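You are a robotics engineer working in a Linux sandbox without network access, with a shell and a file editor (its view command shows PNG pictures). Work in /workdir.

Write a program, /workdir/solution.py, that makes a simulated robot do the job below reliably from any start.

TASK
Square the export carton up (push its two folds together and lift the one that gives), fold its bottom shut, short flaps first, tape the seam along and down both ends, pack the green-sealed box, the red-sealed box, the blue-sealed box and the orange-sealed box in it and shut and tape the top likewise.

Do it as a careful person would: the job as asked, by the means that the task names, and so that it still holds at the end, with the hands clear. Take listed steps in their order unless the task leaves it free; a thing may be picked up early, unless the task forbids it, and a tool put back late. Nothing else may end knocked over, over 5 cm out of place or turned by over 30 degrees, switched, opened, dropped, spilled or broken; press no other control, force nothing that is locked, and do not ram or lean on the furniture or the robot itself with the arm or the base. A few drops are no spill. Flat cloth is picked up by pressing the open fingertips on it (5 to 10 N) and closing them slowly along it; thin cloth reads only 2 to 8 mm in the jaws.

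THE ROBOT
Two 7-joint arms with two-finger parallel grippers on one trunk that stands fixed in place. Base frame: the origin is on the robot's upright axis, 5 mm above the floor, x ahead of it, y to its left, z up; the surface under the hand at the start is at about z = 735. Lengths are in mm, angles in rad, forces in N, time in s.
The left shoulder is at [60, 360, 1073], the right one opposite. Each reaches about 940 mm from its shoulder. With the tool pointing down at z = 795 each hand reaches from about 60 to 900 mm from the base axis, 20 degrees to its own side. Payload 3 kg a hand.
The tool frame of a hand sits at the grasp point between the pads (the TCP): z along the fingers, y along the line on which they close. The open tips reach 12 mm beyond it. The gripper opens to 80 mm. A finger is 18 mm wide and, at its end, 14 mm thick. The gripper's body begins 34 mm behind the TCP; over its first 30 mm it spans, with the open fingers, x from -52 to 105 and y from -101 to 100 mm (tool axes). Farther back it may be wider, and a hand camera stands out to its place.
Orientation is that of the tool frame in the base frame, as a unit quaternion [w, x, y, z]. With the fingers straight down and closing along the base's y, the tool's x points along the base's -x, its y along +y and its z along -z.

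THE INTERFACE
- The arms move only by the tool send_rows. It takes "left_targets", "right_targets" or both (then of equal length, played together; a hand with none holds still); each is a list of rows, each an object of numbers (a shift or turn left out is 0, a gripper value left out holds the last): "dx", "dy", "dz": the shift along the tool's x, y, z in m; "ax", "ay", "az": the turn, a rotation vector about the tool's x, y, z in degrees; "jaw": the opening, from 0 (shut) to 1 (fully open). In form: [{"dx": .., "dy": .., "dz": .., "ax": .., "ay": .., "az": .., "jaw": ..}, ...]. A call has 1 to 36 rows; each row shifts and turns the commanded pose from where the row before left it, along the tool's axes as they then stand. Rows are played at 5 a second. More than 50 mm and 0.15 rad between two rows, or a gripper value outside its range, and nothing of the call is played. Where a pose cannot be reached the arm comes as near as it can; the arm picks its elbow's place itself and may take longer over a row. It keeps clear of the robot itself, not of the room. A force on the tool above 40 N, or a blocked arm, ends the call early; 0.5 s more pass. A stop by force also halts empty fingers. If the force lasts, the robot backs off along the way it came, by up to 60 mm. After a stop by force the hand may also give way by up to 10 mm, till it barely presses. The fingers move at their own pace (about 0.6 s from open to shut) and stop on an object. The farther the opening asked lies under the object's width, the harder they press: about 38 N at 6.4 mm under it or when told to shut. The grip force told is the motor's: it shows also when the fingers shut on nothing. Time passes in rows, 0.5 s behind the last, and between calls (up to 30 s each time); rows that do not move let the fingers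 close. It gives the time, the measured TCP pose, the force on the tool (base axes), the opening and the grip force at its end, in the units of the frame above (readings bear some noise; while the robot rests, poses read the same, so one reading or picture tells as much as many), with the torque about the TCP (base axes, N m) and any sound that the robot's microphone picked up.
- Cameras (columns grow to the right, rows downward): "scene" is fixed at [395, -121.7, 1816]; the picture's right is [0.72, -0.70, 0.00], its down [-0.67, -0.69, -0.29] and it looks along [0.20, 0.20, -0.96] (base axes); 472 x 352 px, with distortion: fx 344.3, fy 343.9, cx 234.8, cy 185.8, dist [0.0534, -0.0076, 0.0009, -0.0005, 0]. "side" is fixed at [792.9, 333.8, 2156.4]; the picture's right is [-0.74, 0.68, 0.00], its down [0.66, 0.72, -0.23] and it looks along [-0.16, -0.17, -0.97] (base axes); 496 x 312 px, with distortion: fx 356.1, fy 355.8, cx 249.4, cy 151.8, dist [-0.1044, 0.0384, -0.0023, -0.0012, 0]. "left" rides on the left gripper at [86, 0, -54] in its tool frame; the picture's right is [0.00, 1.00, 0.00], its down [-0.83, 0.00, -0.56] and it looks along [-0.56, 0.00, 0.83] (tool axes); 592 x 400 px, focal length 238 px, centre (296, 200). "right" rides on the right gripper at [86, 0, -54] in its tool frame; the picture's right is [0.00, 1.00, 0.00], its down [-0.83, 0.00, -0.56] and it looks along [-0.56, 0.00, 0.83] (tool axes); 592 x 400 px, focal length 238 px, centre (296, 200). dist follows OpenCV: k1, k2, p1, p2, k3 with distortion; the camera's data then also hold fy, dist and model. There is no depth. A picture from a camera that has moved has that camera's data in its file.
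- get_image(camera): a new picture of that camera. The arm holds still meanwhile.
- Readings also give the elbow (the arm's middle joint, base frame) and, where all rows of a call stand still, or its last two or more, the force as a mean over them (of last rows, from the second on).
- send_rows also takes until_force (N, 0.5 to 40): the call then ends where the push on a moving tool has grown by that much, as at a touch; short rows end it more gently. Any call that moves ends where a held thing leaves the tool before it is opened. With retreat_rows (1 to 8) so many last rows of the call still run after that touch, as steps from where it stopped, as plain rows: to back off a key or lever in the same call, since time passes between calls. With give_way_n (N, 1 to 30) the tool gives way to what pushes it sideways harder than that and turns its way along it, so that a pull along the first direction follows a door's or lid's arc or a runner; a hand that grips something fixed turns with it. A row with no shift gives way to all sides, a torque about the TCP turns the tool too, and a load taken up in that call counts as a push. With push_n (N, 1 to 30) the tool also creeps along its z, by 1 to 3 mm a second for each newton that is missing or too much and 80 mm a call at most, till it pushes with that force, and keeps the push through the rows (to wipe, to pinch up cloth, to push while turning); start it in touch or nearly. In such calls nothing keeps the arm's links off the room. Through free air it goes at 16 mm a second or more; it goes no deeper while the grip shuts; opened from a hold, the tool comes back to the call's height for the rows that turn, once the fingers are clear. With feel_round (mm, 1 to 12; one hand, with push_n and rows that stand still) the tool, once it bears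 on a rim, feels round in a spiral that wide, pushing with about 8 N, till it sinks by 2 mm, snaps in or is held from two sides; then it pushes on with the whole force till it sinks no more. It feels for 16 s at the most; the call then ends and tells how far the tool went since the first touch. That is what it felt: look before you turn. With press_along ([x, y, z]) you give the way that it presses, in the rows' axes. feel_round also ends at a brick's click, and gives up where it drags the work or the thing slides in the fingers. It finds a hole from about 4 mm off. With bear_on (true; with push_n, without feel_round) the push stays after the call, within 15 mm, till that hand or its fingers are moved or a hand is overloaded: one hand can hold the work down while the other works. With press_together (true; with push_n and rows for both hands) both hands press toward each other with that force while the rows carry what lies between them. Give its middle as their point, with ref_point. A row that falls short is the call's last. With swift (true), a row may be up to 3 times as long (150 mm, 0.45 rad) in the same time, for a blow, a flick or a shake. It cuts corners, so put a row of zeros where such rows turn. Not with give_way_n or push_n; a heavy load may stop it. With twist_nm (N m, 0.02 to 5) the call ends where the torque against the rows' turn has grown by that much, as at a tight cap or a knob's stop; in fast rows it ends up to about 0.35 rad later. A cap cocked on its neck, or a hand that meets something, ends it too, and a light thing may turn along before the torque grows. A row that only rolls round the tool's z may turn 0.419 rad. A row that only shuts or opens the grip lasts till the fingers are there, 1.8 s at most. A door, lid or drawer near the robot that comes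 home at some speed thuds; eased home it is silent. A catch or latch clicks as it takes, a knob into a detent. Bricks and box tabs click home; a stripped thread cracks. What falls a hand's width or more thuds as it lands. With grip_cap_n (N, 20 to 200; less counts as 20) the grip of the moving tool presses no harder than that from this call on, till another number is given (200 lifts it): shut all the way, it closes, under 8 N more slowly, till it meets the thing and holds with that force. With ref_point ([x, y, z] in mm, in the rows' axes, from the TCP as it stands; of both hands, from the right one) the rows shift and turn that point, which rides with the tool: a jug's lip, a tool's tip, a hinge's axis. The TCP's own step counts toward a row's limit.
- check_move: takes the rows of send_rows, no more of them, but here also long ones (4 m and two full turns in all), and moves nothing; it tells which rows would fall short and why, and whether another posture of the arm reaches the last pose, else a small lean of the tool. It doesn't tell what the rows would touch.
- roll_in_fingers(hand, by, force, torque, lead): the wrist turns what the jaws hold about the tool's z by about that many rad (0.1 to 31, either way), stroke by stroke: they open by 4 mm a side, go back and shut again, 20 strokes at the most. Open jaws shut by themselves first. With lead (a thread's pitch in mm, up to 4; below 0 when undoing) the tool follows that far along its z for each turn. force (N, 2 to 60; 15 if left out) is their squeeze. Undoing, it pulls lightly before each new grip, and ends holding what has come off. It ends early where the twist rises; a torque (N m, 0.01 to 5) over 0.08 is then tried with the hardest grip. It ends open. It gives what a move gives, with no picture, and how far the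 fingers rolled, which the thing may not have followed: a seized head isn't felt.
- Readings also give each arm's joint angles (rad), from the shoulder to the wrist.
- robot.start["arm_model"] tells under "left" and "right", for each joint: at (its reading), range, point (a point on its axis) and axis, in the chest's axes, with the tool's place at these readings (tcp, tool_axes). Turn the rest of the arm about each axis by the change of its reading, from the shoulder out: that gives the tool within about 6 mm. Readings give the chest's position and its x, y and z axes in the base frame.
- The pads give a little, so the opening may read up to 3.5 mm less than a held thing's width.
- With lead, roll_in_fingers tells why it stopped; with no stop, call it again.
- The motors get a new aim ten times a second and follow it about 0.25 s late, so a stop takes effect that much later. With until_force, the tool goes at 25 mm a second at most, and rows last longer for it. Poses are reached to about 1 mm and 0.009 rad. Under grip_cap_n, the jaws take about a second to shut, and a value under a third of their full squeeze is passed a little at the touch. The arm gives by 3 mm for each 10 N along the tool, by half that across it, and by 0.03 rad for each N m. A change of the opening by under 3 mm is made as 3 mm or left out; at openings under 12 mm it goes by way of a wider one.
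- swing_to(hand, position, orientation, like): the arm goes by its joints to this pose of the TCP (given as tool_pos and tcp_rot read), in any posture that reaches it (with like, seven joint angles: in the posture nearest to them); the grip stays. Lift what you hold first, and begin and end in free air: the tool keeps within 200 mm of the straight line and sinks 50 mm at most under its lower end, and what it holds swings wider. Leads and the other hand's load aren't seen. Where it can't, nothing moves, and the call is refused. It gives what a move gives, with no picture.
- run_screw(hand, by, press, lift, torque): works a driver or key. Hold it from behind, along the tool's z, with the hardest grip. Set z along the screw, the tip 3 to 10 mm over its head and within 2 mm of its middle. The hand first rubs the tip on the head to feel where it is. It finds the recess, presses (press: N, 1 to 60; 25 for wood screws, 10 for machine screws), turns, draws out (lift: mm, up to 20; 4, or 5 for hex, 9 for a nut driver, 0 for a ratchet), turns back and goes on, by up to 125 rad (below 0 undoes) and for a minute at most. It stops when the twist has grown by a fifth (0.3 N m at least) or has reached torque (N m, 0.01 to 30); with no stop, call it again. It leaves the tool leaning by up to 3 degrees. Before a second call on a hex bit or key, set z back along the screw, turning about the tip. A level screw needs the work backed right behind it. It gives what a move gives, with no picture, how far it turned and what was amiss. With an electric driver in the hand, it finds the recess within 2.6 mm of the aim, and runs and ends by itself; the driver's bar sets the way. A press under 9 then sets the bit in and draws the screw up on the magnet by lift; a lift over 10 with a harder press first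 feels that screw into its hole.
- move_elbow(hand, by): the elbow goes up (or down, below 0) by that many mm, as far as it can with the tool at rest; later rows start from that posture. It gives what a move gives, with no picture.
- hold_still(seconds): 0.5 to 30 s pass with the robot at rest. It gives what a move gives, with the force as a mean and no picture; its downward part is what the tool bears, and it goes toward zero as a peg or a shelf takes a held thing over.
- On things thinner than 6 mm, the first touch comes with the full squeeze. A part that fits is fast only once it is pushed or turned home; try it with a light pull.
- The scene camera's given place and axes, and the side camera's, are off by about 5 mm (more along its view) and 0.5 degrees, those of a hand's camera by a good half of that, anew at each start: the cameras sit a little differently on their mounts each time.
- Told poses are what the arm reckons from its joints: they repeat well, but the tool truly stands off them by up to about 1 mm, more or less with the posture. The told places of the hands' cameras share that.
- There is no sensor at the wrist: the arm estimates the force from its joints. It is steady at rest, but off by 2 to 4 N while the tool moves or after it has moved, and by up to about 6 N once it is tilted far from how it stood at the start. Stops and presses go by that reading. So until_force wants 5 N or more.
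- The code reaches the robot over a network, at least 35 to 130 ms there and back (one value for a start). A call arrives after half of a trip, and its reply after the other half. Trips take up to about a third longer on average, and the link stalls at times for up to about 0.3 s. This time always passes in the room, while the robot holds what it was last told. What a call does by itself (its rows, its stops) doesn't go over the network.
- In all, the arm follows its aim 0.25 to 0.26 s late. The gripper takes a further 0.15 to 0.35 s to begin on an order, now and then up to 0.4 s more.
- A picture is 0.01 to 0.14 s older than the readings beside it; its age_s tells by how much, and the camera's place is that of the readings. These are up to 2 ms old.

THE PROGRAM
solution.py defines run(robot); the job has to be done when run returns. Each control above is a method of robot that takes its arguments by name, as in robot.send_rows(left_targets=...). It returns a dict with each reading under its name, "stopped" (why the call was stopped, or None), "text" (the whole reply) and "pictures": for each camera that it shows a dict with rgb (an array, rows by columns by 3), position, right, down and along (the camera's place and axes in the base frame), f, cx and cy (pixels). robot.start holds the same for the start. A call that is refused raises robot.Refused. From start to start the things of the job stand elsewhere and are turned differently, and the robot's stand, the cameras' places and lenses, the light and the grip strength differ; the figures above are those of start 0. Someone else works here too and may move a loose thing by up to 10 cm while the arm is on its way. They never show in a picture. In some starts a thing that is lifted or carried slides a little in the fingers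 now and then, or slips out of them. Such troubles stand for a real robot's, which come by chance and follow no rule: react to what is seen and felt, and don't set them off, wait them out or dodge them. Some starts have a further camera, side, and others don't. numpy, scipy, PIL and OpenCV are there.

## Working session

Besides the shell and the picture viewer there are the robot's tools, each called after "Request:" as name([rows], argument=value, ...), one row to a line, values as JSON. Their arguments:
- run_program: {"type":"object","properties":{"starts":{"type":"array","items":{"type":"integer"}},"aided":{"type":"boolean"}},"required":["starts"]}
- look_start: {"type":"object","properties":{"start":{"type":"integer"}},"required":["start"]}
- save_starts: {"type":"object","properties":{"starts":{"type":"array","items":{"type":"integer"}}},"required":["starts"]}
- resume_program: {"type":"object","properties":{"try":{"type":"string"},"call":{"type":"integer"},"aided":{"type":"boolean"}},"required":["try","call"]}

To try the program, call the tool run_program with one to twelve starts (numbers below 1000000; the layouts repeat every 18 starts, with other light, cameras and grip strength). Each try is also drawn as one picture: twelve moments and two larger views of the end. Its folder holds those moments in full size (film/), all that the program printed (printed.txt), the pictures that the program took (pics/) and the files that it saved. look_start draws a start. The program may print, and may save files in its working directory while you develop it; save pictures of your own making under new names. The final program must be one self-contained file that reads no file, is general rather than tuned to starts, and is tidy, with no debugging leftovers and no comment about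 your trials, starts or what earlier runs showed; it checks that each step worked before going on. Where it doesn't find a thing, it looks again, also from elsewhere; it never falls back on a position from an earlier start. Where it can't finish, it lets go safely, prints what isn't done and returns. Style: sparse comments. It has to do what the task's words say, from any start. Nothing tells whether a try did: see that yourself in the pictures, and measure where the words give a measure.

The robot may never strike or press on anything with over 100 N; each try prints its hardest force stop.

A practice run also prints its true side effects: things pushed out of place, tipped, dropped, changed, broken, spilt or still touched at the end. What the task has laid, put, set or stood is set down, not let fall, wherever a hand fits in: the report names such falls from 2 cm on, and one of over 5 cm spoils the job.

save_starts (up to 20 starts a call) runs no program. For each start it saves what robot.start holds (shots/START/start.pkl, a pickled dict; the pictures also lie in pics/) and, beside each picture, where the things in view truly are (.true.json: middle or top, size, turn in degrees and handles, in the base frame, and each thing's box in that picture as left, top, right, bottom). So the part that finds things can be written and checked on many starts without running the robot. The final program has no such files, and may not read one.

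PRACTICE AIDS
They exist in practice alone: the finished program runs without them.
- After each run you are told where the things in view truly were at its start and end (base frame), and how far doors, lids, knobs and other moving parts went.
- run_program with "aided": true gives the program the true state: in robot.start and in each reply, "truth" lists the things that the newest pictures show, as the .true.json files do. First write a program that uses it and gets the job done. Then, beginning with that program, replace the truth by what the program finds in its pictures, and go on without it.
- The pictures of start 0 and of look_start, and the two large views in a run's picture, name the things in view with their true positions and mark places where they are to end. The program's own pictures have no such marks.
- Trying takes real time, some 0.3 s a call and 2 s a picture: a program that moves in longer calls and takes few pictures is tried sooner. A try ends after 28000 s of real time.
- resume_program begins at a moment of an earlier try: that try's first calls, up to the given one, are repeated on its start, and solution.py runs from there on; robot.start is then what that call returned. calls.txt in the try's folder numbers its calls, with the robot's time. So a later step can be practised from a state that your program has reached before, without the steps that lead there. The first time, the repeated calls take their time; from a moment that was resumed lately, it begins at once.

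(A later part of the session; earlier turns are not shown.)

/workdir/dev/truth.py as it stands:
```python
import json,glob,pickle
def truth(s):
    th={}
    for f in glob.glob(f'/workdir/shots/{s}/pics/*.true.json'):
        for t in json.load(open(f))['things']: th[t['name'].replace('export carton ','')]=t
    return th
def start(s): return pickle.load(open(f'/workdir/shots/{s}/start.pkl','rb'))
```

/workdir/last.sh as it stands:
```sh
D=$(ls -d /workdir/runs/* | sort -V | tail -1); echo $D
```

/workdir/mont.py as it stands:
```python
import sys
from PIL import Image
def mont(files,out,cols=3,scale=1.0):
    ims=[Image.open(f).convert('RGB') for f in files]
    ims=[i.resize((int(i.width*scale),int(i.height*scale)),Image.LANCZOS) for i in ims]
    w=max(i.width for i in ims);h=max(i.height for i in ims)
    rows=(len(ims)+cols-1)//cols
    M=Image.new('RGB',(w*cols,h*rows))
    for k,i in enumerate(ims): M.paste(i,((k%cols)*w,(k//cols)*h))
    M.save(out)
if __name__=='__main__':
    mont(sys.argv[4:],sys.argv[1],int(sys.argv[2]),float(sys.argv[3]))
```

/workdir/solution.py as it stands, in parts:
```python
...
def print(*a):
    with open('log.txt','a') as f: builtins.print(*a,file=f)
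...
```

```bash
cd /workdir && D=$(bash last.sh); cat $D/log.txt; tail -1 $D/calls.txt
```

```text
t 112.5 l e[0 0 0] F[ 0 -1  3] w3.3 
    yawed th=78 c[508. 212. 890.] u[-67. -74.   0.] w[  -0.   -0. -100.]  
t 115.0 l e[0 0 0] F[ 0  0 -1] w30.3 
t 116.5 l e[ 0 -1 -1] F[ 0  1 -1] w30.3 
    free th=78 c[509. 212. 890.] u[-67. -74.   0.] w[  -0.   -0. -100.]  
t 118.5 l e[ 1  0 -1] F[0 1 0] w30.3 
t 125.7 l e[ 0 -1 -1] F[ 2 -1  0] w60.3 | r e[0 0 0] F[0 0 1] w59.6 
t 127.1 l e[ 1 -1 -2] F[ 5 -4 -1] w60.3 | r e[-2  2  0] F[-3  3  1] w59.6 
    -10 th=78 c[509. 213. 890.] u[-68. -74.  -0.] w[   0.    0. -100.] bb=-10 fb=-12 
t 128.3 l e[ 1 -1 -1] F[ 5 -4 -1] w60.3 | r e[-2  2 -1] F[-4  6  1] w59.6 
    -20 th=79 c[508. 213. 890.] u[-68. -73.  -0.] w[   0.    0. -100.] bb=-19 fb=-20 
t 129.5 l e[ 1 -1  1] F[ 6 -4  3] w60.3 | r e[-2  3  1] F[-6  4  3] w59.6 
    -30 th=80 c[510. 210. 890.] u[-68. -73.  -0.] w[   0.    0. -100.] bb=-24 fb=-31 
t 130.9 l e[1 0 1] F[ 5 -2  5] w60.3 | r e[-2  2  1] F[-3  4  6] w59.6 
    -45 th=81 c[510. 210. 890.] u[-68. -73.  -0.] w[   0.    0. -100.] bb=-41 fb=-46 
t 133.5 l e[ 1  0 -1] F[0 3 0] w60.3 | r e[-1  0  1] F[-1  0  1] w59.6 
    0 th=81 c[510. 210. 890.] u[-68. -73.  -0.] w[   0.    0. -100.] bb=-18 fb=-21 
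t 136.7 l e[1 0 1] F[ 3 -1  4] w60.3 | r e[-1  1  2] F[-2  3  5] w59.6 
    -60 th=80 c[509. 211. 890.] u[-68. -74.  -0.] w[   0.    0. -100.] bb=-58 fb=-61 
t 138.1 l e[1 0 1] F[ 4 -1  4] w60.3 | r e[-1  1  2] F[-2  3  5] w59.6 
    -75 th=80 c[509. 212. 890.] u[-68. -74.  -0.] w[   0.    0. -100.] bb=-73 fb=-76 
t 139.5 l e[1 1 0] F[ 1 -1  4] w60.3 | r e[-2  1  3] F[-2  2  6] w59.6 
    -90 th=80 c[509. 212. 890.] u[-68. -73.  -0.] w[   0.    0. -100.] bb=-88 fb=-92 
     th=80 c[509. 212. 890.] u[-68. -73.  -0.] w[   0.    0. -100.] bb=-89 fb=-92 
t 147.5 l e[ 0  0 -1] F[ 2  2 -1] w60.3 | r e[0 0 1] F[0 1 1] w59.6 
    rest th=81 c[509. 211. 890.] u[-68. -73.  -0.] w[   0.    0. -100.] bb=-50 fb=-51 
t 152.3 l e[ 0 -1 -1] F[2 0 1] w60.3 | r e[0 0 2] F[0 1 0] w59.6 
t 154.2 l e[ 1 -1  0] F[3 4 0] w60.3 | r e[ 0 -1  1] F[-2 -2  0] w59.6 
    10 th=88 c[507. 214. 890.] u[-66. -75.  -0.] w[   0.   -0. -100.] bb=-50 fb=-51 lb=10 rb=9 
t 155.3 l e[1 0 1] F[4 4 1] w60.3 | r e[-1 -1  1] F[-3 -3  0] w59.6 
    20 th=88 c[507. 214. 890.] u[-65. -76.  -0.] w[   0.   -0. -100.] bb=-50 fb=-51 lb=20 rb=18 
t 156.5 l e[1 1 0] F[ 5  4 -1] w60.3 | r e[-1 -1  1] F[-4 -2 -2] w59.6 
    30 th=88 c[507. 214. 891.] u[-65. -76.   0.] w[   0.   -0. -100.] bb=-50 fb=-51 lb=30 rb=28 
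t 157.9 l e[1 0 1] F[4 5 2] w60.3 | r e[ 0 -1  2] F[-4 -2  0] w59.6 
    45 th=88 c[507. 214. 890.] u[-65. -76.   0.] w[   0.   -0. -100.] bb=-50 fb=-51 lb=44 rb=43 
t 159.4 l e[1 0 1] F[4 4 2] w60.3 | r e[-1 -1  2] F[-5 -3  2] w59.6 
    60 th=88 c[507. 214. 890.] u[-65. -76.  -0.] w[   0.   -0. -100.] bb=-50 fb=-51 lb=59 rb=57 
t 160.8 l e[ 0 -1  2] F[1 0 5] w60.3 | r e[0 1 4] F[0 1 4] w59.6 
    75 th=88 c[507. 214. 890.] u[-65. -76.  -0.] w[   0.   -0. -100.] bb=-50 fb=-51 lb=72 rb=68 
t 162.0 l e[ 0 -1  1] F[ 1 -1  4] w60.3 | r e[0 0 4] F[0 1 4] w59.6 
    90 th=88 c[507. 214. 890.] u[-65. -76.  -0.] w[   0.   -0. -100.] bb=-50 fb=-51 lb=86 rb=82 
t 164.5 l e[1 0 0] F[1 1 1] w60.3 | r e[-1  0  2] F[-2 -1  1] w59.6 
    60 th=87 c[507. 214. 890.] u[-64. -76.  -0.] w[   0.   -0. -100.] bb=-50 fb=-51 lb=60 rb=57 
t 166.7 l e[1 0 0] F[ 0 -1  0] w60.3 | r e[-1 -1  2] F[-1  2  0] w59.6 
    30 th=87 c[507. 214. 890.] u[-65. -76.  -0.] w[   0.   -0. -100.] bb=-50 fb=-51 lb=42 rb=40 
t 168.9 l e[ 1  0 -1] F[1 3 2] w60.3 | r e[-1  0  2] F[-1  0  0] w59.6 
    60 th=87 c[507. 214. 890.] u[-64. -77.  -0.] w[   0.   -0. -100.] bb=-50 fb=-51 lb=60 rb=57 
t 170.7 l e[ 0 -1  2] F[-1 -1  8] w60.3 | r e[-1  0  3] F[1 3 5] w59.6 
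    90 th=87 c[507. 214. 890.] u[-64. -77.  -0.] w[   0.   -0. -100.] bb=-50 fb=-51 lb=85 rb=83 
t 171.9 l e[ 0 -1  1] F[-1 -3  4] w60.3 | r e[-1  0  3] F[0 2 4] w59.6 
    105 th=87 c[507. 214. 890.] u[-65. -76.  -0.] w[   0.   -0. -100.] bb=-50 fb=-51 lb=101 rb=96 
t 173.1 l e[ 0 -2  1] F[-2 -4  5] w60.3 | r e[0 0 3] F[2 3 4] w59.6 
    120 th=87 c[507. 214. 890.] u[-65. -76.  -0.] w[   0.   -0. -100.] bb=-51 bt=2 fb=-51 lb=114 rb=111 
t 174.2 l e[ 0 -1  1] F[-2 -3  8] w60.3 | r e[-1  0  3] F[2 3 5] w59.6 
    135 th=87 c[507. 214. 890.] u[-65. -76.  -0.] w[   0.   -0. -100.] bb=-59 bt=2 fb=-51 lb=127 rb=127 
     th=87 c[507. 214. 890.] u[-65. -76.  -0.] w[  -0.    0. -100.] bb=-59 fb=-51 lb=127 rb=127 
t 191.7 l e[ 1  0 -1] F[ 1  1 -1] w60.3 | r e[-1 -1  1] F[ 1  0 -1] w59.6 
    rest th=87 c[507. 214. 890.] u[-65. -76.  -0.] w[  -0.    0. -100.] bb=-50 fb=-51 lb=76 rb=77 
t 197.0 l e[  0   3 122] F[ 3  2 -1] w60.3 | r e[  2  -6 122] F[-2  0  1] w59.6 
SHORT left [ 389.3  316.8 1104.1] [389.6 313.8 981.7] [-32.4 -68.   22.4 173.7  78.9  65.5 -93.7]
    HALT th=87 c[507. 214. 890.] u[-65. -76.  -0.] w[  -0.    0. -100.] bb=-50 fb=-51 lb=76 rb=77 
83 197.3 s get_image
```

```bash
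cd /workdir; ls; ls dev; cat mk.sh; cat dev/lib0.py
```

```text
crop.py
dev
last.sh
mk.sh
mont.py
pics
runs
shots
solution.py
start0
v
cam.py
fl.py
kin.py
lay.py
lib0.py
sq.py
su.py
truth.py
tu.py
cd /workdir; cat dev/lib0.py $(for n in "$@"; do echo dev/$n.py; done) - > solution.py
import numpy as np, cv2, json, pickle
from scipy.spatial.transform import Rotation as Rot
np.set_printoptions(precision=1,suppress=True,linewidth=200)
A=lambda *v: np.array(v,float)
def unit(v):
    v=np.asarray(v,float); return v/np.linalg.norm(v)
def rot(axis,deg): return Rot.from_rotvec(unit(axis)*np.radians(deg)).as_matrix()
X,Y,Z=np.eye(3)
DOWN=np.diag([-1.,1,-1])
def quat(q): return Rot.from_quat([q[1],q[2],q[3],q[0]]).as_matrix()
def frame(z,x=None,y=None):
    z=unit(z)
    if x is not None:
        x=unit(x-z*(z@x)); y=np.cross(z,x)
    else:
        y=unit(y-z*(z@y)); x=np.cross(y,z)
    return np.c_[x,y,z]
class Bot:
    def __init__(s,robot):
        s.r=robot; s.last=robot.start; s.cmd={}; s.jaw={}
        s.sync()
    def pose(s,h): return np.array(s.last[h+'_tool_pos'],float),quat(s.last[h+'_tcp_rot'])
    def force(s,h): return np.array(s.last[h+'_force'],float)
    def sync(s):
        for h in('left','right'): s.cmd[h]=s.pose(h)
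    def rows(s,h,poses):
        p,R=s.cmd[h]; out=[]
        for w in poses:
            d=R.T@(w[0]-p)/1000; a=np.degrees(Rot.from_matrix(R.T@w[1]).as_rotvec())
            r=dict(dx=d[0],dy=d[1],dz=d[2],ax=a[0],ay=a[1],az=a[2])
            if len(w)>2 and w[2] is not None: r['jaw']=w[2]/80
            out.append({k:float(v) for k,v in r.items()}); p,R=w[0],w[1]
        return out
    def move(s,left=None,right=None,step=35,turn=7,say=True,**kw):
        ways={h:(w if isinstance(w,list) else [w]) for h,w in(('left',left),('right',right)) if w is not None}
        n=max(len(w) for w in ways.values())
        cur={h:s.cmd[h] for h in ways}; path={h:[] for h in ways}; q7={h:s.last[h+'_joint angles'][6] for h in ways}
        for i in range(n):
            tg={}
            k=1
            for h,w in ways.items():
                t=w[min(i,len(w)-1)]
                p=cur[h][0] if t[0] is None else np.asarray(t[0],float); R=cur[h][1] if t[1] is None else t[1]
                D=cur[h][1].T@R; ax=np.cross(Z,D[:,2]); rv=ax/max(np.linalg.norm(ax),1e-9)*np.arctan2(np.linalg.norm(ax),D[2,2])
                tw=(Rot.from_rotvec(-rv)*Rot.from_matrix(D)).as_rotvec()[2]
                if abs(tw)>1 and abs(q7[h]-tw+.785)>np.pi: tw-=2*np.pi*np.sign(tw)
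                rv[2]=tw; q7[h]-=tw
                tg[h]=(p,R,rv,t[2] if len(t)>2 else None)
                k=max(k,int(np.ceil(np.linalg.norm(p-cur[h][0])/step-1e-6)),int(np.ceil(np.degrees(np.linalg.norm(rv))/turn-1e-6)))
            for h,(p,R,rv,j) in tg.items():
                for m in range(1,k+1):
                    path[h].append((cur[h][0]+(p-cur[h][0])*m/k,cur[h][1]@(Rot.from_rotvec(rv*A(1,1,0)*m/k)*Rot.from_rotvec(rv*Z*m/k)).as_matrix(),j))
                cur[h]=(p,R)
        N=len(next(iter(path.values())))
        i=0
        while i<N:
            a={h+'_targets':s.rows(h,path[h][i:i+36]) for h in path}
            s.last=s.r.send_rows(**a,**kw); st=s.last['stopped'] or ''
            for h in path: s.cmd[h]=path[h][min(i+36,N)-1][:2]
            ex=[l for l in extra(s.last) if l and l not in st and st not in l or l and not st]
            if say or st or ex:
                print('t',s.last['time_s'],' | '.join(f"{h[0]} e{(s.pose(h)[0]-s.cmd[h][0]).round().astype(int)} F{s.force(h).round().astype(int)} w{s.last[h+'_gripper_width']}" for h in path),st[:80],*[l[:300] for l in ex])
            if st:
                for h in path: s.cmd[h]=s.pose(h)
                if 'left the tool' in st:
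                    i+=int(st.split()[3]); continue
                if 'passed its limit' in st or 'block' in st: s.sync(); raise Halt(st)
                break
            for h in path:
                if np.linalg.norm(s.pose(h)[0]-s.cmd[h][0])>8+.6*np.linalg.norm(s.force(h)): print('SHORT',h,s.pose(h)[0],s.cmd[h][0],np.degrees(s.last[h+'_joint angles'])); s.sync(); raise Halt('short')
            i+=36
        return s.last
    def look(s,*cams):
        for c in cams: s.r.get_image(camera=c)
        s.last=s.r.hold_still(seconds=.5)
class Halt(Exception): pass
def run(robot):
    b=Bot(robot)
    try: main(robot,b)
    except Halt as e:
        show(b.last,'HALT')
        for c in('left','right','scene'): robot.get_image(camera=c)
CAM=A(86,0,-54); CAL=unit(A(-.56,0,.83))
def view(target,direction,dist,xhint):
    d=unit(direction); 
    y=unit(np.cross(d,xhint)); R=frame(d,y=y)@rot(Y,np.degrees(np.arcsin(.56)))
    return (np.asarray(target)-d*dist-R@CAM,R)
def T(r): return {t['name'].replace('export carton ',''):t for t in r.get('truth',[])}
def show(r,tag=''):
    t=T(r)
    try:
        a,R,th=cpose(r); c=a+R@A(LL/2+WW/2*cosd(th),0,WW/2*sind(th)); ps=f"th={th:.0f} c{c.round()} u{(R[:,0]*100).round()} w{(R[:,1]*100).round()}"
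    except Exception as e: ps='?'
    print('   ',tag,ps,' '.join(f"{''.join(w[0] for w in n.split()[:2])}={v['now']:.0f}" for n,v in sorted(t.items()) if 'flap' in n and abs(v['now'])>1.5),[l for l in r['text'].split('\n') if 'sound' in l or 'heard' in l] or '')
sind=lambda a:np.sin(np.radians(a)); cosd=lambda a:np.cos(np.radians(a))
def extra(r):
    ks=('time_s','left','right','chest','stops so')
    return [l for l in r['text'].split('\n') if not l.startswith(ks)]
ROLLER=A(141.5,-50.5,0); GRIP=A(-40,-17.5,0)
def gunpose(p,s,beta,tilt=20):
    xg=-(s*cosd(beta)+Z*sind(beta)); zg=np.cross(Z,s); G=np.c_[xg,np.cross(zg,xg),zg]
    return (p+G@(GRIP-ROLLER),G@frame(A(sind(tilt),0,-cosd(tilt)),x=-X))
import builtins
def print(*a):
    with open('log.txt','a') as f: builtins.print(*a,file=f)
from scipy.optimize import least_squares
LL,WW=209.5,149.5
def cpose(r):
    t=T(r); th=None
    for n in('left wall','right wall','back wall'):
        if n in t: th=t[n]['now'] if n!='back wall' else 180-t[n]['now']
    d=A(WW*cosd(th),0,WW*sind(th)); C=A(LL,0,0)
    M={'left wall':d,'back wall':C+d,'right wall':C}
    for e,s in(('top',1),('bottom',-1)):
        M.update({f'front {e} flap':C/2+s*75.5*Y,f'back {e} flap':C/2+d+s*75.5*Y,f'left {e} flap':d/2+s*72*Y,f'right {e} flap':C+d/2+s*72*Y})
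    a=np.array([M[n] for n in M if n in t]); q=np.array([t[n]['pivot'] for n in M if n in t])
    R=Rot.align_vectors(q-q.mean(0),a-a.mean(0))[0].as_matrix()
    return q.mean(0)-R@a.mean(0),R,th

def centre(r):
    a,R,th=cpose(r); return a+R@A(LL/2+WW/2*cosd(th),0,WW/2*sind(th)),R,th
SIDE=dict(left=1,right=-1)
def both(f): return {h:f(s) for h,s in SIDE.items()}
```

```bash
cd /workdir; cat dev/sq.py dev/su.py dev/fl.py; cat last.sh; ls runs 2>/dev/null || ls */ | head -50
```

```text
def square(robot,b,z0,home,u1):
    a,R,th=cpose(b.last); u=unit(R[:,0]*A(1,1,0)); a[2]=z0
    dirn=lambda g:u*cosd(g)+Z*sind(g)
    def L(p,t):
        R=frame(-Z*cosd(t)+u*sind(t),x=u); return (p+Z*16*sind(t)-R@A(9,0,12),R,80)
    def Rr(p,t,g):
        R=frame(-Z*cosd(t)-u*sind(t),y=-u); return (p-R@A(0,-g/2,12),R,g)
    def vee(Bp,th,ga,t,g):
        e1,e2,n1,n2=-dirn(th+ga),-dirn(ga),dirn(th+ga-90),dirn(ga+90)
        s=np.linalg.lstsq(np.c_[e1,-e2],g*dirn(-t)-3.5*(n1-n2),rcond=None)[0]
        return Rr(Bp+s[0]*e1+3.5*n1,t,g)
    B=a+359*u
    b.move(left=L(a-10*u+80*Z,5),right=Rr(B+10*u+200*Z,12,60),say=0)
    b.move(left=L(a-5*u+25*Z,5),right=Rr(B+5*u+25*Z,12,60),say=0)
    b.move(left=L(a-3*u+1*Z,5),right=Rr(B+3*u+8*Z,12,60),step=5,say=0)
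    b.move(left=L(a+17*u-1*Z,5),right=Rr(B-17*u+10*Z,12,60),step=2); show(b.last)
    def arc(th,k,dz=0):
        Bp=B+Z*(3.5+WW*sind(th)); ap=B-u*(LL+WW*cosd(th))+2*Z; d=unit(Bp-ap)
        return L(ap+u*k-2*Z,np.interp(th,[20,70],[5,43])),Rr(Bp-d*k+Z*dz,12,60)
    l,r=zip(*[arc(th,np.interp(th,[8,22,45,60],[17,12,6,4])) for th in(4,8,14,22,32,45,60)])
    b.move(left=list(l),right=list(r),step=5,turn=3); show(b.last,60)
    l,r=zip(*[arc(th,k) for th,k in((45,1),(30,-1),(20,-4),(15,-8))])
    b.move(left=list(l),right=list(r),step=8); show(b.last,'back')
    b.move(right=Rr(B-u*6+Z*14,25,56),step=5); show(b.last,'under')
    for th,ga,g in((20,0,50),(30,8,45),(34,18,40),(34,28,34),(32,40,28)):
        v=LL*dirn(ga)+WW*dirn(ga+th); Bp=B+Z*(6+v[2]); ap=B-u*(v@u); d=unit(v)
        t=25+ga/4.5
        b.move(left=L(ap+u*1,min(43,8+ga)),right=vee(Bp,th,ga,t,g) if ga>20 else Rr(Bp-dirn(90-t)*24+u*2,t,g),step=10); show(b.last,(th,ga))
    b.move(right=[(None,None,0)]*6,left=[L(ap-u*k*2,43) for k in range(6)],grip_cap_n=20); show(b.last,'pinch')
    if b.last['right_gripper_width']<4: raise Halt
    b.move(right=Rr(B-u*120+Z*380,0,0),left=L(ap-u*150+Z*100,20),step=15); show(b.last,'hang')
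    u=u1
    b.move(right=Rr(home+Z*350,0,0),left=(A(500,560,1050),DOWN),step=25); show(b.last,'over')
    b.move(right=Rr(home+Z*300,0,0),until_force=5,step=3); show(b.last,'down')
    b.move(right=[(None,None,30)]*3); show(b.last,'open')
    for th in(35,45,60,80,100,120,135):
        v=LL*dirn(0)+WW*dirn(th); ga=90-np.degrees(np.arctan2(v[2],v@u)); Bp=home+Z*(2+np.linalg.norm(v))
        b.move(right=vee(Bp-Z*3,th,ga,(90-ga-th/2)*.6,30),step=6); show(b.last,th)
    show(robot.hold_still(seconds=12))
    for th in(125,110,95,85):
        Bp=home-u*WW+3.5*Z+LL*dirn(180-th)
        b.move(right=vee(Bp,th,180-th,-10,30),step=10); show(b.last,th)
    b.move(right=(b.cmd['right'][0]+Z*40-Y*30,None)); show(b.last,'free')
def standup(robot,b,z0,c1,u1):
    c,R,th=centre(b.last); w=unit(R[:,1]*A(1,1,0)); v=np.cross(Z,w)
    H=frame(w,x=-v); G=c-w*127+R[:,0]*106.5; E=c+w*149; E[2]=z0
    b.move(left=[(G-w*60+Z*60,H,40),(G-w*60,H)]); b.move(left=(G,H),step=10); show(b.last)
    b.move(left=[(G,H,0)]*6,grip_cap_n=20); show(b.last,'pinch')
    if b.last['left_gripper_width']<.5: print('thin')
    E1=c1-w*106; E1[2]=z0
    P=lambda E,a:(E+rot(v,a)@(G-E0),rot(v,a)@H); E0=E
    b.move(left=[P(E+(E1-E)*k+Z*15*k,36*k) for k in np.linspace(0,1,8)[1:]],step=15,turn=3); show(b.last,'hang')
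    for a in(36,45,55,65,75,85,90):
        b.move(left=P(E1-Z*2*(a<90),a),step=10,turn=3); show(b.last,a)
    yaw=np.degrees(np.arctan2(np.cross(w,u1)[2],w@u1)); p,R=P(E1,90)
    b.move(left=[(c1+rot(Z,yaw*k)@(p-c1),rot(Z,yaw*k)@R) for k in np.linspace(0,1,13)[1:]],turn=4); show(b.last,'yawed')
    b.move(left=[(None,None,30)]*3); b.move(left=(b.cmd['left'][0]+Z*60,None)); show(b.last,'free')
up=lambda P,d:(P[0]+Z*d,)+P[1:]
def box(b):
    c,R,th=centre(b.last); u=unit(R[:,0]*A(1,1,0)); u*=np.sign(u[0]); return c+Z*75.5,u,np.cross(Z,u)
def flap(hinge,out,a,rad,tilt,gap,inner=False,back=0):
    # fingertips on a flap folded in by a; camera outward
    R=frame(-Z*cosd(tilt)-out*sind(tilt),x=out); n=out*cosd(a)+Z*sind(a)
    p=hinge+rad*(Z*cosd(a)-out*sind(a))
    if inner: n=-n
    return (p+n*((0 if inner else 3.5)+back+9*abs(n@R[:,0]))-R@A(0,0,12),R,gap)
def spread(robot,b):
    top,u,v=box(b)
    F=lambda s,a,back=0: flap(top+s*v*WW/2,s*v,a,60,np.interp(-a,[0,40],[14,25]),60,True,back)
    b.move(**both(lambda s:[up(F(s,-30),110),up(F(s,0,8),50),F(s,0,8)]),step=20)
    for a in(10,20,30,45,0,60,75,90):
        b.move(**both(lambda s:F(s,-a)),step=5); show(b.last,-a)
    show(robot.hold_still(seconds=3))
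    b.move(**both(lambda s:[F(s,-60),F(s,-30),up(F(s,-30),110)]),step=10); show(b.last,'rest')
def shorts(robot,b):
    top,u,v=box(b)
    F=lambda s,a,back=0: flap(top-3.5*Z+s*u*LL/2,s*u,a,np.interp(a,[60,135],[60,40]),22,60,False,back)
    b.move(**both(lambda s:[up(F(s,0,30),110),F(s,0,15)]),step=20)
    for a in(10,20,30,45,60,75,90,60,30,60,90,105,120,135):
        b.move(**both(lambda s:F(s,a)),step=5); show(b.last,a)
    robot.get_image(camera='left')
    show(robot.hold_still(seconds=12))
    b.move(**both(lambda s:[F(s,100),F(s,70),up(F(s,30),110)]),step=10); show(b.last,'rest')
def longs(robot,b):
    top,u,v=box(b)
    F=lambda s,a,back=0: flap(top+s*v*WW/2,s*v,a,np.interp(a,[0,90],[62,40]),np.interp(a,[-45,20],[55,30]),60,False,back)
    b.move(**both(lambda s:[up(F(s,-55,30),130),F(s,-55,20)]),step=20)
    for a in(-40,-20,0,20,45,70,90):
        b.move(**both(lambda s:F(s,a)),step=5); show(b.last,a)
    robot.get_image(camera='left')
    show(robot.hold_still(seconds=12))
    b.move(**both(lambda s:[F(s,60),F(s,30),up(F(s,30),110)]),step=10); show(b.last,'rest')
D=$(ls -d /workdir/runs/* | sort -V | tail -1); echo $D
002_start0
003_start5
004_start5
005_start5
006_start5
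007_start5
008_start5
009_start5
010_start5
011_start5
012_start5
013_start5
014_start5
015_start5
016_start5
017_start5
018_start5
019_start5
020_start5
021_start5
022_start5
023_start5
024_start5
025_start5
```

```bash
cd /workdir; cat solution.py | tail -30; tail -30 runs/025_start5/calls.txt; tail -12 runs/025_start5/log.txt; ls runs/025_start5 runs/025_start5/pics runs/025_start5/film; cat runs/009_start5/log.txt | head -30; ls v
```

```text
    b.move(**both(lambda s:[up(F(s,-30),110),up(F(s,0,8),50),F(s,0,8)]),step=20)
    for a in(10,20,30,45,0,60,75,90):
        b.move(**both(lambda s:F(s,-a)),step=5); show(b.last,-a)
    show(robot.hold_still(seconds=3))
    b.move(**both(lambda s:[F(s,-60),F(s,-30),up(F(s,-30),110)]),step=10); show(b.last,'rest')
def shorts(robot,b):
    top,u,v=box(b)
    F=lambda s,a,back=0: flap(top-3.5*Z+s*u*LL/2,s*u,a,np.interp(a,[60,135],[60,40]),22,60,False,back)
    b.move(**both(lambda s:[up(F(s,0,30),110),F(s,0,15)]),step=20)
    for a in(10,20,30,45,60,75,90,60,30,60,90,105,120,135):
        b.move(**both(lambda s:F(s,a)),step=5); show(b.last,a)
    robot.get_image(camera='left')
    show(robot.hold_still(seconds=12))
    b.move(**both(lambda s:[F(s,100),F(s,70),up(F(s,30),110)]),step=10); show(b.last,'rest')
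def longs(robot,b):
    top,u,v=box(b)
    F=lambda s,a,back=0: flap(top+s*v*WW/2,s*v,a,np.interp(a,[0,90],[62,40]),np.interp(a,[-45,20],[55,30]),60,False,back)
    b.move(**both(lambda s:[up(F(s,-55,30),130),F(s,-55,20)]),step=20)
    for a in(-40,-20,0,20,45,70,90):
        b.move(**both(lambda s:F(s,a)),step=5); show(b.last,a)
    robot.get_image(camera='left')
    show(robot.hold_still(seconds=12))
    b.move(**both(lambda s:[F(s,60),F(s,30),up(F(s,30),110)]),step=10); show(b.last,'rest')
def main(robot,b):
    c1,R,th=centre(b.last); p,R=b.cmd['left']
    b.move(left=[(c1+rot(Z,-55*k)@(p-c1),rot(Z,-55*k)@R) for k in np.linspace(0,1,13)[1:]],turn=4); show(b.last,'yawed')
    b.move(left=[(None,None,30)]*3); b.move(left=(b.cmd['left'][0]+Z*60,None)); show(b.last,'free')
    b.move(left=(A(500,350,1150),None))
    b.look('side')
    spread(robot,b); shorts(robot,b); longs(robot,b)
54 129.5 s send_rows
55 130.9 s send_rows
56 133.5 s send_rows
57 136.7 s send_rows
58 138.1 s send_rows
59 139.5 s send_rows
60 143.1 s hold_still
61 147.5 s send_rows
62 152.3 s send_rows
63 154.2 s send_rows
64 155.3 s send_rows
65 156.5 s send_rows
66 157.9 s send_rows
67 159.4 s send_rows
68 160.8 s send_rows
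69 162.0 s send_rows
70 164.5 s send_rows
71 166.7 s send_rows
72 168.9 s send_rows
73 170.7 s send_rows
74 171.9 s send_rows
75 173.1 s send_rows
76 174.2 s send_rows
77 174.2 s get_image
78 186.8 s hold_still
79 191.7 s send_rows
80 197.0 s send_rows
81 197.1 s get_image
82 197.2 s get_image
83 197.3 s get_image
t 171.9 l e[ 0 -1  1] F[-1 -3  4] w60.3 | r e[-1  0  3] F[0 2 4] w59.6 
    105 th=87 c[507. 214. 890.] u[-65. -76.  -0.] w[   0.   -0. -100.] bb=-50 fb=-51 lb=101 rb=96 
t 173.1 l e[ 0 -2  1] F[-2 -4  5] w60.3 | r e[0 0 3] F[2 3 4] w59.6 
    120 th=87 c[507. 214. 890.] u[-65. -76.  -0.] w[   0.   -0. -100.] bb=-51 bt=2 fb=-51 lb=114 rb=111 
t 174.2 l e[ 0 -1  1] F[-2 -3  8] w60.3 | r e[-1  0  3] F[2 3 5] w59.6 
    135 th=87 c[507. 214. 890.] u[-65. -76.  -0.] w[   0.   -0. -100.] bb=-59 bt=2 fb=-51 lb=127 rb=127 
     th=87 c[507. 214. 890.] u[-65. -76.  -0.] w[  -0.    0. -100.] bb=-59 fb=-51 lb=127 rb=127 
t 191.7 l e[ 1  0 -1] F[ 1  1 -1] w60.3 | r e[-1 -1  1] F[ 1  0 -1] w59.6 
    rest th=87 c[507. 214. 890.] u[-65. -76.  -0.] w[  -0.    0. -100.] bb=-50 fb=-51 lb=76 rb=77 
t 197.0 l e[  0   3 122] F[ 3  2 -1] w60.3 | r e[  2  -6 122] F[-2  0  1] w59.6 
SHORT left [ 389.3  316.8 1104.1] [389.6 313.8 981.7] [-32.4 -68.   22.4 173.7  78.9  65.5 -93.7]
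    HALT th=87 c[507. 214. 890.] u[-65. -76.  -0.] w[  -0.    0. -100.] bb=-50 fb=-51 lb=76 rb=77 
runs/025_start5:
calls.txt
film
film.png
log.txt
pics
printed.txt
solution.py

runs/025_start5/film:
00_106s.png
01_113s.png
02_119s.png
03_126s.png
04_134s.png
05_143s.png
06_161s.png
07_171s.png
08_187s.png
09_197s.png
10_197s.png
11_197s.png

runs/025_start5/pics:
068_side.json
068_side.png
103_left.json
103_left.png
109_left.json
109_left.png
110_right.json
110_right.png
111_scene.json
111_scene.png
a.png
b.pngcat: runs/009_start5/log.txt: No such file or directory
```

View /workdir/start0/pics/000_scene.png

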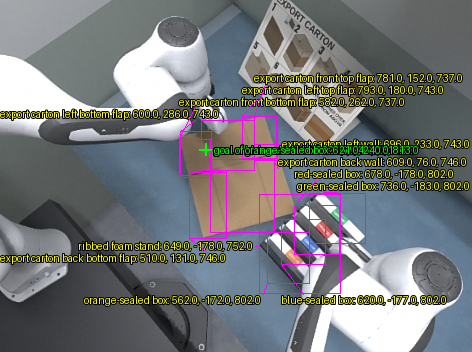

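```bash
cd /workdir; ls v pics runs/009_start5 runs/009_start5/pics runs/010_start5/pics; cat runs/009_start5/calls.txt | head -20; tail -25 runs/009_start5/solution.py; python3 -c "
import sys; sys.path.insert(0,'dev')
exec(open('dev/truth.py').read().split('if __name')[0])
t=truth(5)
for k,v in (t.items() if isinstance(t,dict) else enumerate(t)): print(k,v)
"
```

```text
pics:

runs/009_start5:
calls.txt
film
film.png
pics
printed.txt
solution.py

runs/009_start5/pics:
000_left.json
000_left.png
000_right.json
000_right.png
000_scene.json
000_scene.png
000_side.json
000_side.png
002_left.json
002_left.png
009_left.json
009_left.png
014_right.json
014_right.png
015_scene.json
015_scene.png
016_left.json
016_left.png
019_right.json
019_right.png
020_left.json
020_left.png
024_right.json
024_right.png
025_left.json
025_left.png
030_right.json
030_right.png
031_left.json
031_left.png

runs/010_start5/pics:
024_right.json
024_right.png
035_right.json
035_right.png

v:
a.png
b.png
1 3.3 s send_rows
2 3.5 s get_image
3 5.7 s send_rows
4 7.3 s send_rows
5 10.0 s send_rows
6 13.6 s hold_still
7 13.7 s get_image
8 19.5 s send_rows
9 20.9 s send_rows
10 22.5 s send_rows
11 22.6 s get_image
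12 22.7 s get_image
13 22.8 s get_image
14 24.2 s send_rows
15 27.0 s send_rows
16 27.1 s get_image
17 27.2 s get_image
18 28.6 s send_rows
19 30.1 s send_rows
20 30.1 s get_image
    return (p+G@(GRIP-ROLLER),G@frame(A(sind(tilt),0,-cosd(tilt)),x=-X))
def run(robot):
    b=Bot(robot); z0=739.3
    G=rot(Z,20); g=A(657,533,z0+29); tilt=20
    R=G@frame(A(sind(tilt),0,-cosd(tilt)),x=-X); p=g+G@GRIP
    RR=frame(-Z,x=-Y)
    b.move(left=(p+120*Z,R,50),right=(A(600,90,900),RR,80)); robot.get_image(camera='left')
    b.move(left=(p,R,50),step=15)
    b.move(left=(p,R,0)); print(b.last['left_grip_force']); show(b.last)
    b.move(left=(p+100*Z,R),step=10); show(b.last); print(b.last['left_torque'])
    r=robot.hold_still(seconds=3); show(r); print(r['left_mean force'],r['left_torque'])
    robot.get_image(camera='left')
    s=X
    b.move(left=[(p+200*Z,R),gunpose(A(540,170,z0+80),s,90)],step=25,turn=5); print(b.last['left_joint angles'])
    b.move(right=(A(600,90,z0+30),RR,80))
    b.move(right=(A(600,90,z0+17),RR,80),step=3)
    for c in('right','scene','left'): robot.get_image(camera=c)
    b.move(left=gunpose(A(540,170,z0+40),s,90),step=10); show(b.last)
    b.move(left=gunpose(A(540,170,z0+10),s,90),step=2,until_force=6); show(b.last); print(extra(b.last))
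    for c in('right','left'): robot.get_image(camera=c)
    for k in range(5):
        b.move(left=(b.cmd['left'][0]+20*s,None),step=5); show(b.last); print(extra(b.last))
        if k in(1,4):
            for c in('right','left'): robot.get_image(camera=c)
    print([t for t in b.last['truth'] if 'tape' in t['name']])
green-sealed box {'name': 'green-sealed box', 'centre': [642.0, -141.0, 806.0], 'size': [165.0, 25.0, 126.0], 'yaw': 147.0, 'tilt': 0, 'foot_top_z': [743.0, 869.0], 'box': [0, 78, 56, 200]}
inside {'name': 'export carton inside', 'top': [571.0, 281.0, 817.0], 'size': [198.0, 138.0], 'yaw': -101.0}
red-sealed box {'name': 'red-sealed box', 'centre': [608.0, -188.0, 806.0], 'size': [165.0, 25.0, 126.0], 'yaw': 147.0, 'tilt': 0, 'foot_top_z': [743.0, 869.0], 'box': [0, 53, 11, 86]}
blue-sealed box {'name': 'blue-sealed box', 'centre': [578.0, -238.0, 806.0], 'size': [165.0, 25.0, 126.0], 'yaw': 147.0, 'tilt': 0, 'foot_top_z': [743.0, 869.0]}
orange-sealed box {'name': 'orange-sealed box', 'centre': [545.0, -285.0, 806.0], 'size': [165.0, 25.0, 126.0], 'yaw': 147.0, 'tilt': 0, 'foot_top_z': [743.0, 869.0]}
left wall {'name': 'export carton left wall', 'centre': [645.0, 298.0, 747.0], 'moves': 'turns', 'axis': [-0.98, 0.18, 0.0], 'pivot': [631.0, 225.0, 748.0], 'now': 2.0, 'shut_open': [90.0, 0.0], 'box': [264, 74, 370, 175]}
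left bottom flap {'name': 'export carton left bottom flap', 'centre': [537.0, 318.0, 747.0], 'handles': [[503.0, 300.0, 748.0]], 'moves': 'turns', 'axis': [-0.18, -0.98, 0.03], 'pivot': [575.0, 311.0, 747.0], 'now': 0.0, 'shut_open': [90.0, 0.0], 'box': [277, 11, 387, 93]}
ribbed foam stand {'name': 'ribbed foam stand', 'centre': [594.0, -214.0, 756.0], 'size': [190.0, 236.0, 34.0], 'yaw': 147.0, 'tilt': 0, 'foot_top_z': [739.0, 773.0], 'box': [0, 43, 82, 186]}
front bottom flap {'name': 'export carton front bottom flap', 'centre': [528.0, 289.0, 741.0], 'handles': [[505.0, 328.0, 741.0]], 'moves': 'turns', 'axis': [0.18, 0.98, 0.0], 'pivot': [565.0, 283.0, 741.0], 'now': 0.0, 'shut_open': [90.0, 0.0], 'box': [273, 7, 387, 71]}
back wall {'name': 'export carton back wall', 'centre': [612.0, 121.0, 750.0], 'moves': 'turns', 'axis': [-0.98, 0.18, 0.0], 'pivot': [593.0, 18.0, 748.0], 'now': 178.0, 'shut_open': [90.0, 0.0], 'box': [122, 39, 276, 165]}
left top flap {'name': 'export carton left top flap', 'centre': [753.0, 278.0, 747.0], 'handles': [[783.0, 273.0, 747.0]], 'moves': 'turns', 'axis': [0.18, 0.98, -0.03], 'pivot': [716.0, 285.0, 747.0], 'now': 0.0, 'shut_open': [90.0, 0.0], 'box': [261, 163, 342, 206]}
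back bottom flap {'name': 'export carton back bottom flap', 'centre': [500.0, 142.0, 750.0], 'handles': [[465.0, 114.0, 750.0]], 'moves': 'turns', 'axis': [-0.18, -0.98, 0.0], 'pivot': [538.0, 135.0, 750.0], 'now': 0.0, 'shut_open': [90.0, 0.0], 'box': [118, 0, 280, 71]}
front top flap {'name': 'export carton front top flap', 'centre': [752.0, 248.0, 741.0], 'handles': [[781.0, 242.0, 741.0]], 'moves': 'turns', 'axis': [-0.18, -0.98, 0.0], 'pivot': [714.0, 255.0, 741.0], 'now': 0.0, 'shut_open': [90.0, 0.0], 'box': [259, 163, 331, 207]}
right wall {'name': 'export carton right wall', 'centre': [607.0, 92.0, 743.0], 'moves': 'turns', 'axis': [-0.98, 0.18, 0.0], 'pivot': [621.0, 165.0, 742.0], 'now': 2.0, 'shut_open': [90.0, 0.0]}
right bottom flap {'name': 'export carton right bottom flap', 'centre': [499.0, 112.0, 743.0], 'handles': [[474.0, 141.0, 743.0]], 'moves': 'turns', 'axis': [0.18, 0.98, -0.03], 'pivot': [536.0, 105.0, 743.0], 'now': -0.0, 'shut_open': [90.0, 0.0]}
back top flap {'name': 'export carton back top flap', 'centre': [724.0, 101.0, 750.0], 'handles': [[753.0, 95.0, 750.0]], 'moves': 'turns', 'axis': [0.18, 0.98, 0.0], 'pivot': [687.0, 108.0, 750.0], 'now': 0.0, 'shut_open': [90.0, 0.0], 'box': [144, 145, 262, 198]}
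```

```bash
cd /workdir; python3 mont.py v/a.png 2 1.3 runs/009_start5/pics/002_left.png runs/009_start5/pics/014_right.png runs/009_start5/pics/019_right.png runs/009_start5/pics/030_right.png; cat dev/kin.py; cat dev/truth.py; cat dev/cam.py; cat crop.py
```

```text
import sys; sys.path.insert(0,'/workdir/dev')
from truth import *
exec(open('/workdir/dev/lib0.py').read()); del print
S=start(5); CH=np.array(S['chest position'])
class Arm:
    def __init__(s,h):
        m=S['arm_model'][h]; s.at=A(*m['at']); s.rng=np.array(m['range'])
        s.pt=np.array(m['point'])+CH; s.ax=np.array([unit(j) for j in m['axis']]); s.tcp=np.array(m['tcp'])+CH; s.R=np.array(m['tool_axes']).T; s.q=s.at.copy()
    def fk(s,q):
        R=np.eye(3);t=np.zeros(3);P=[];W=[]
        for p,a,d in zip(s.pt,s.ax,q-s.at):
            P.append(R@p+t);W.append(R@a); r=Rot.from_rotvec(a*d).as_matrix(); t=t+R@(p-r@p); R=R@r
        return R@s.tcp+t,R@s.R,np.array(P),np.array(W)
    def ik(s,p,R,n=30):
        q=s.q; mid=s.rng.mean(1); half=(s.rng[:,1]-s.rng[:,0])/2
        for i in range(n):
            t,r,P,W=s.fk(q); e=np.r_[(p-t)/300,Rot.from_matrix(R@r.T).as_rotvec()]
            J=np.r_[np.cross(W,t-P).T/300,W.T]; Ji=J.T@np.linalg.inv(J@J.T+1e-3*np.eye(6))
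            d=Ji@e-(np.eye(7)-Ji@J)@(((q-mid)/half)**7*.1+((q-mid)/half)*.01)*(i<n-6)
            q=np.clip(q+np.clip(d,-.15,.15),s.rng[:,0]+.0,s.rng[:,1]-.0)
        s.q=q; return np.linalg.norm(e)*300
    def go(s,p,R,*_):
        t,r,_,_=s.fk(s.q); rv=Rot.from_matrix(r.T@R).as_rotvec(); k=int(max(np.linalg.norm(p-t)/60,np.linalg.norm(rv)/.25))+1
        e=[s.ik(t+(p-t)*i/k,r@Rot.from_rotvec(rv*i/k).as_matrix(),14) for i in range(1,k+1)]
        P=s.fk(s.q)[2]
        return f"err {max(e):.0f}/{e[-1]:.0f} q{np.degrees(s.q).round().astype(int)} el{P[3].round()} wr{P[5].round()}"
if __name__=='__main__':
    print(S['arm_model']['left'])
import json,glob,pickle
def truth(s):
    th={}
    for f in glob.glob(f'/workdir/shots/{s}/pics/*.true.json'):
        for t in json.load(open(f))['things']: th[t['name'].replace('export carton ','')]=t
    return th
def start(s): return pickle.load(open(f'/workdir/shots/{s}/start.pkl','rb'))
import numpy as np, json, cv2
from PIL import Image
def load(f):
    c=json.load(open(f.replace('.png','.json'))); c={k:(np.array(v,float) if isinstance(v,list) else v) for k,v in c.items()}
    c['rgb']=np.array(Image.open(f).convert('RGB')); return c
def proj(c,P):
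    d=np.asarray(P,float)-c['position']; z=d@c['along']; x=d@c['right']/z; y=d@c['down']/z
    if 'dist' in c:
        k1,k2,p1,p2,k3=c['dist']; r=x*x+y*y; g=1+k1*r+k2*r*r+k3*r**3
        x,y=x*g+2*p1*x*y+p2*(r+2*x*x),y*g+p1*(r+2*y*y)+2*p2*x*y
    return np.stack([c['f']*x+c['cx'],c.get('fy',c['f'])*y+c['cy']],-1)
def rect(c,o,ex,ey,xr,yr,s=4,grid=10):
    xs=np.arange(xr[0],xr[1],1/s); ys=np.arange(yr[1],yr[0],-1/s)
    P=np.asarray(o)+xs[None,:,None]*np.asarray(ex)+ys[:,None,None]*np.asarray(ey)
    m=(proj(c,P)-.5).astype(np.float32)
    im=cv2.remap(c['rgb'],m[...,0],m[...,1],cv2.INTER_CUBIC); im=(255*(im/255.)**.7).astype(np.uint8)
    if grid:
        for x in range(int(np.ceil(xr[0]/grid))*grid,int(xr[1]),grid):
            for y in range(int(np.ceil(yr[0]/grid))*grid,int(yr[1]),grid):
                p=(int((x-xr[0])*s),int((yr[1]-y)*s)); big=x%(5*grid)==0 and y%(5*grid)==0
                cv2.circle(im,p,2 if big else 1,(255,255,0) if big else (0,255,0),-1)
                if big: cv2.putText(im,f'{x},{y}',(p[0]+3,p[1]-3),0,.4,(255,255,0))
    return im
def ray(c,uv):
    d=c['along']+(uv[0]-c['cx'])/c['f']*c['right']+(uv[1]-c['cy'])/c['f']*c['down']; return d/np.linalg.norm(d)
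def tri(obs):
    M=np.zeros((3,3));b=np.zeros(3)
    for c,uv in obs:
        d=ray(c,uv); P=np.eye(3)-np.outer(d,d); M+=P; b+=P@c['position']
    return np.linalg.solve(M,b)
import sys
from PIL import Image
# crop.py out cols scale file:x0,y0,x1,y1 ...
out,cols,sc=sys.argv[1],int(sys.argv[2]),float(sys.argv[3])
ims=[]
for a in sys.argv[4:]:
    f,_,c=a.partition(':'); i=Image.open(f).convert('RGB')
    if c: i=i.crop(tuple(map(int,c.split(','))))
    ims.append(i.point(lambda v:255*(v/255)**.7).resize((int(i.width*sc),int(i.height*sc)),Image.LANCZOS))
w=max(i.width for i in ims);h=max(i.height for i in ims)
M=Image.new('RGB',(w*cols,h*((len(ims)+cols-1)//cols)))
for k,i in enumerate(ims): M.paste(i,((k%cols)*w,(k//cols)*h))
M.save(out)
```

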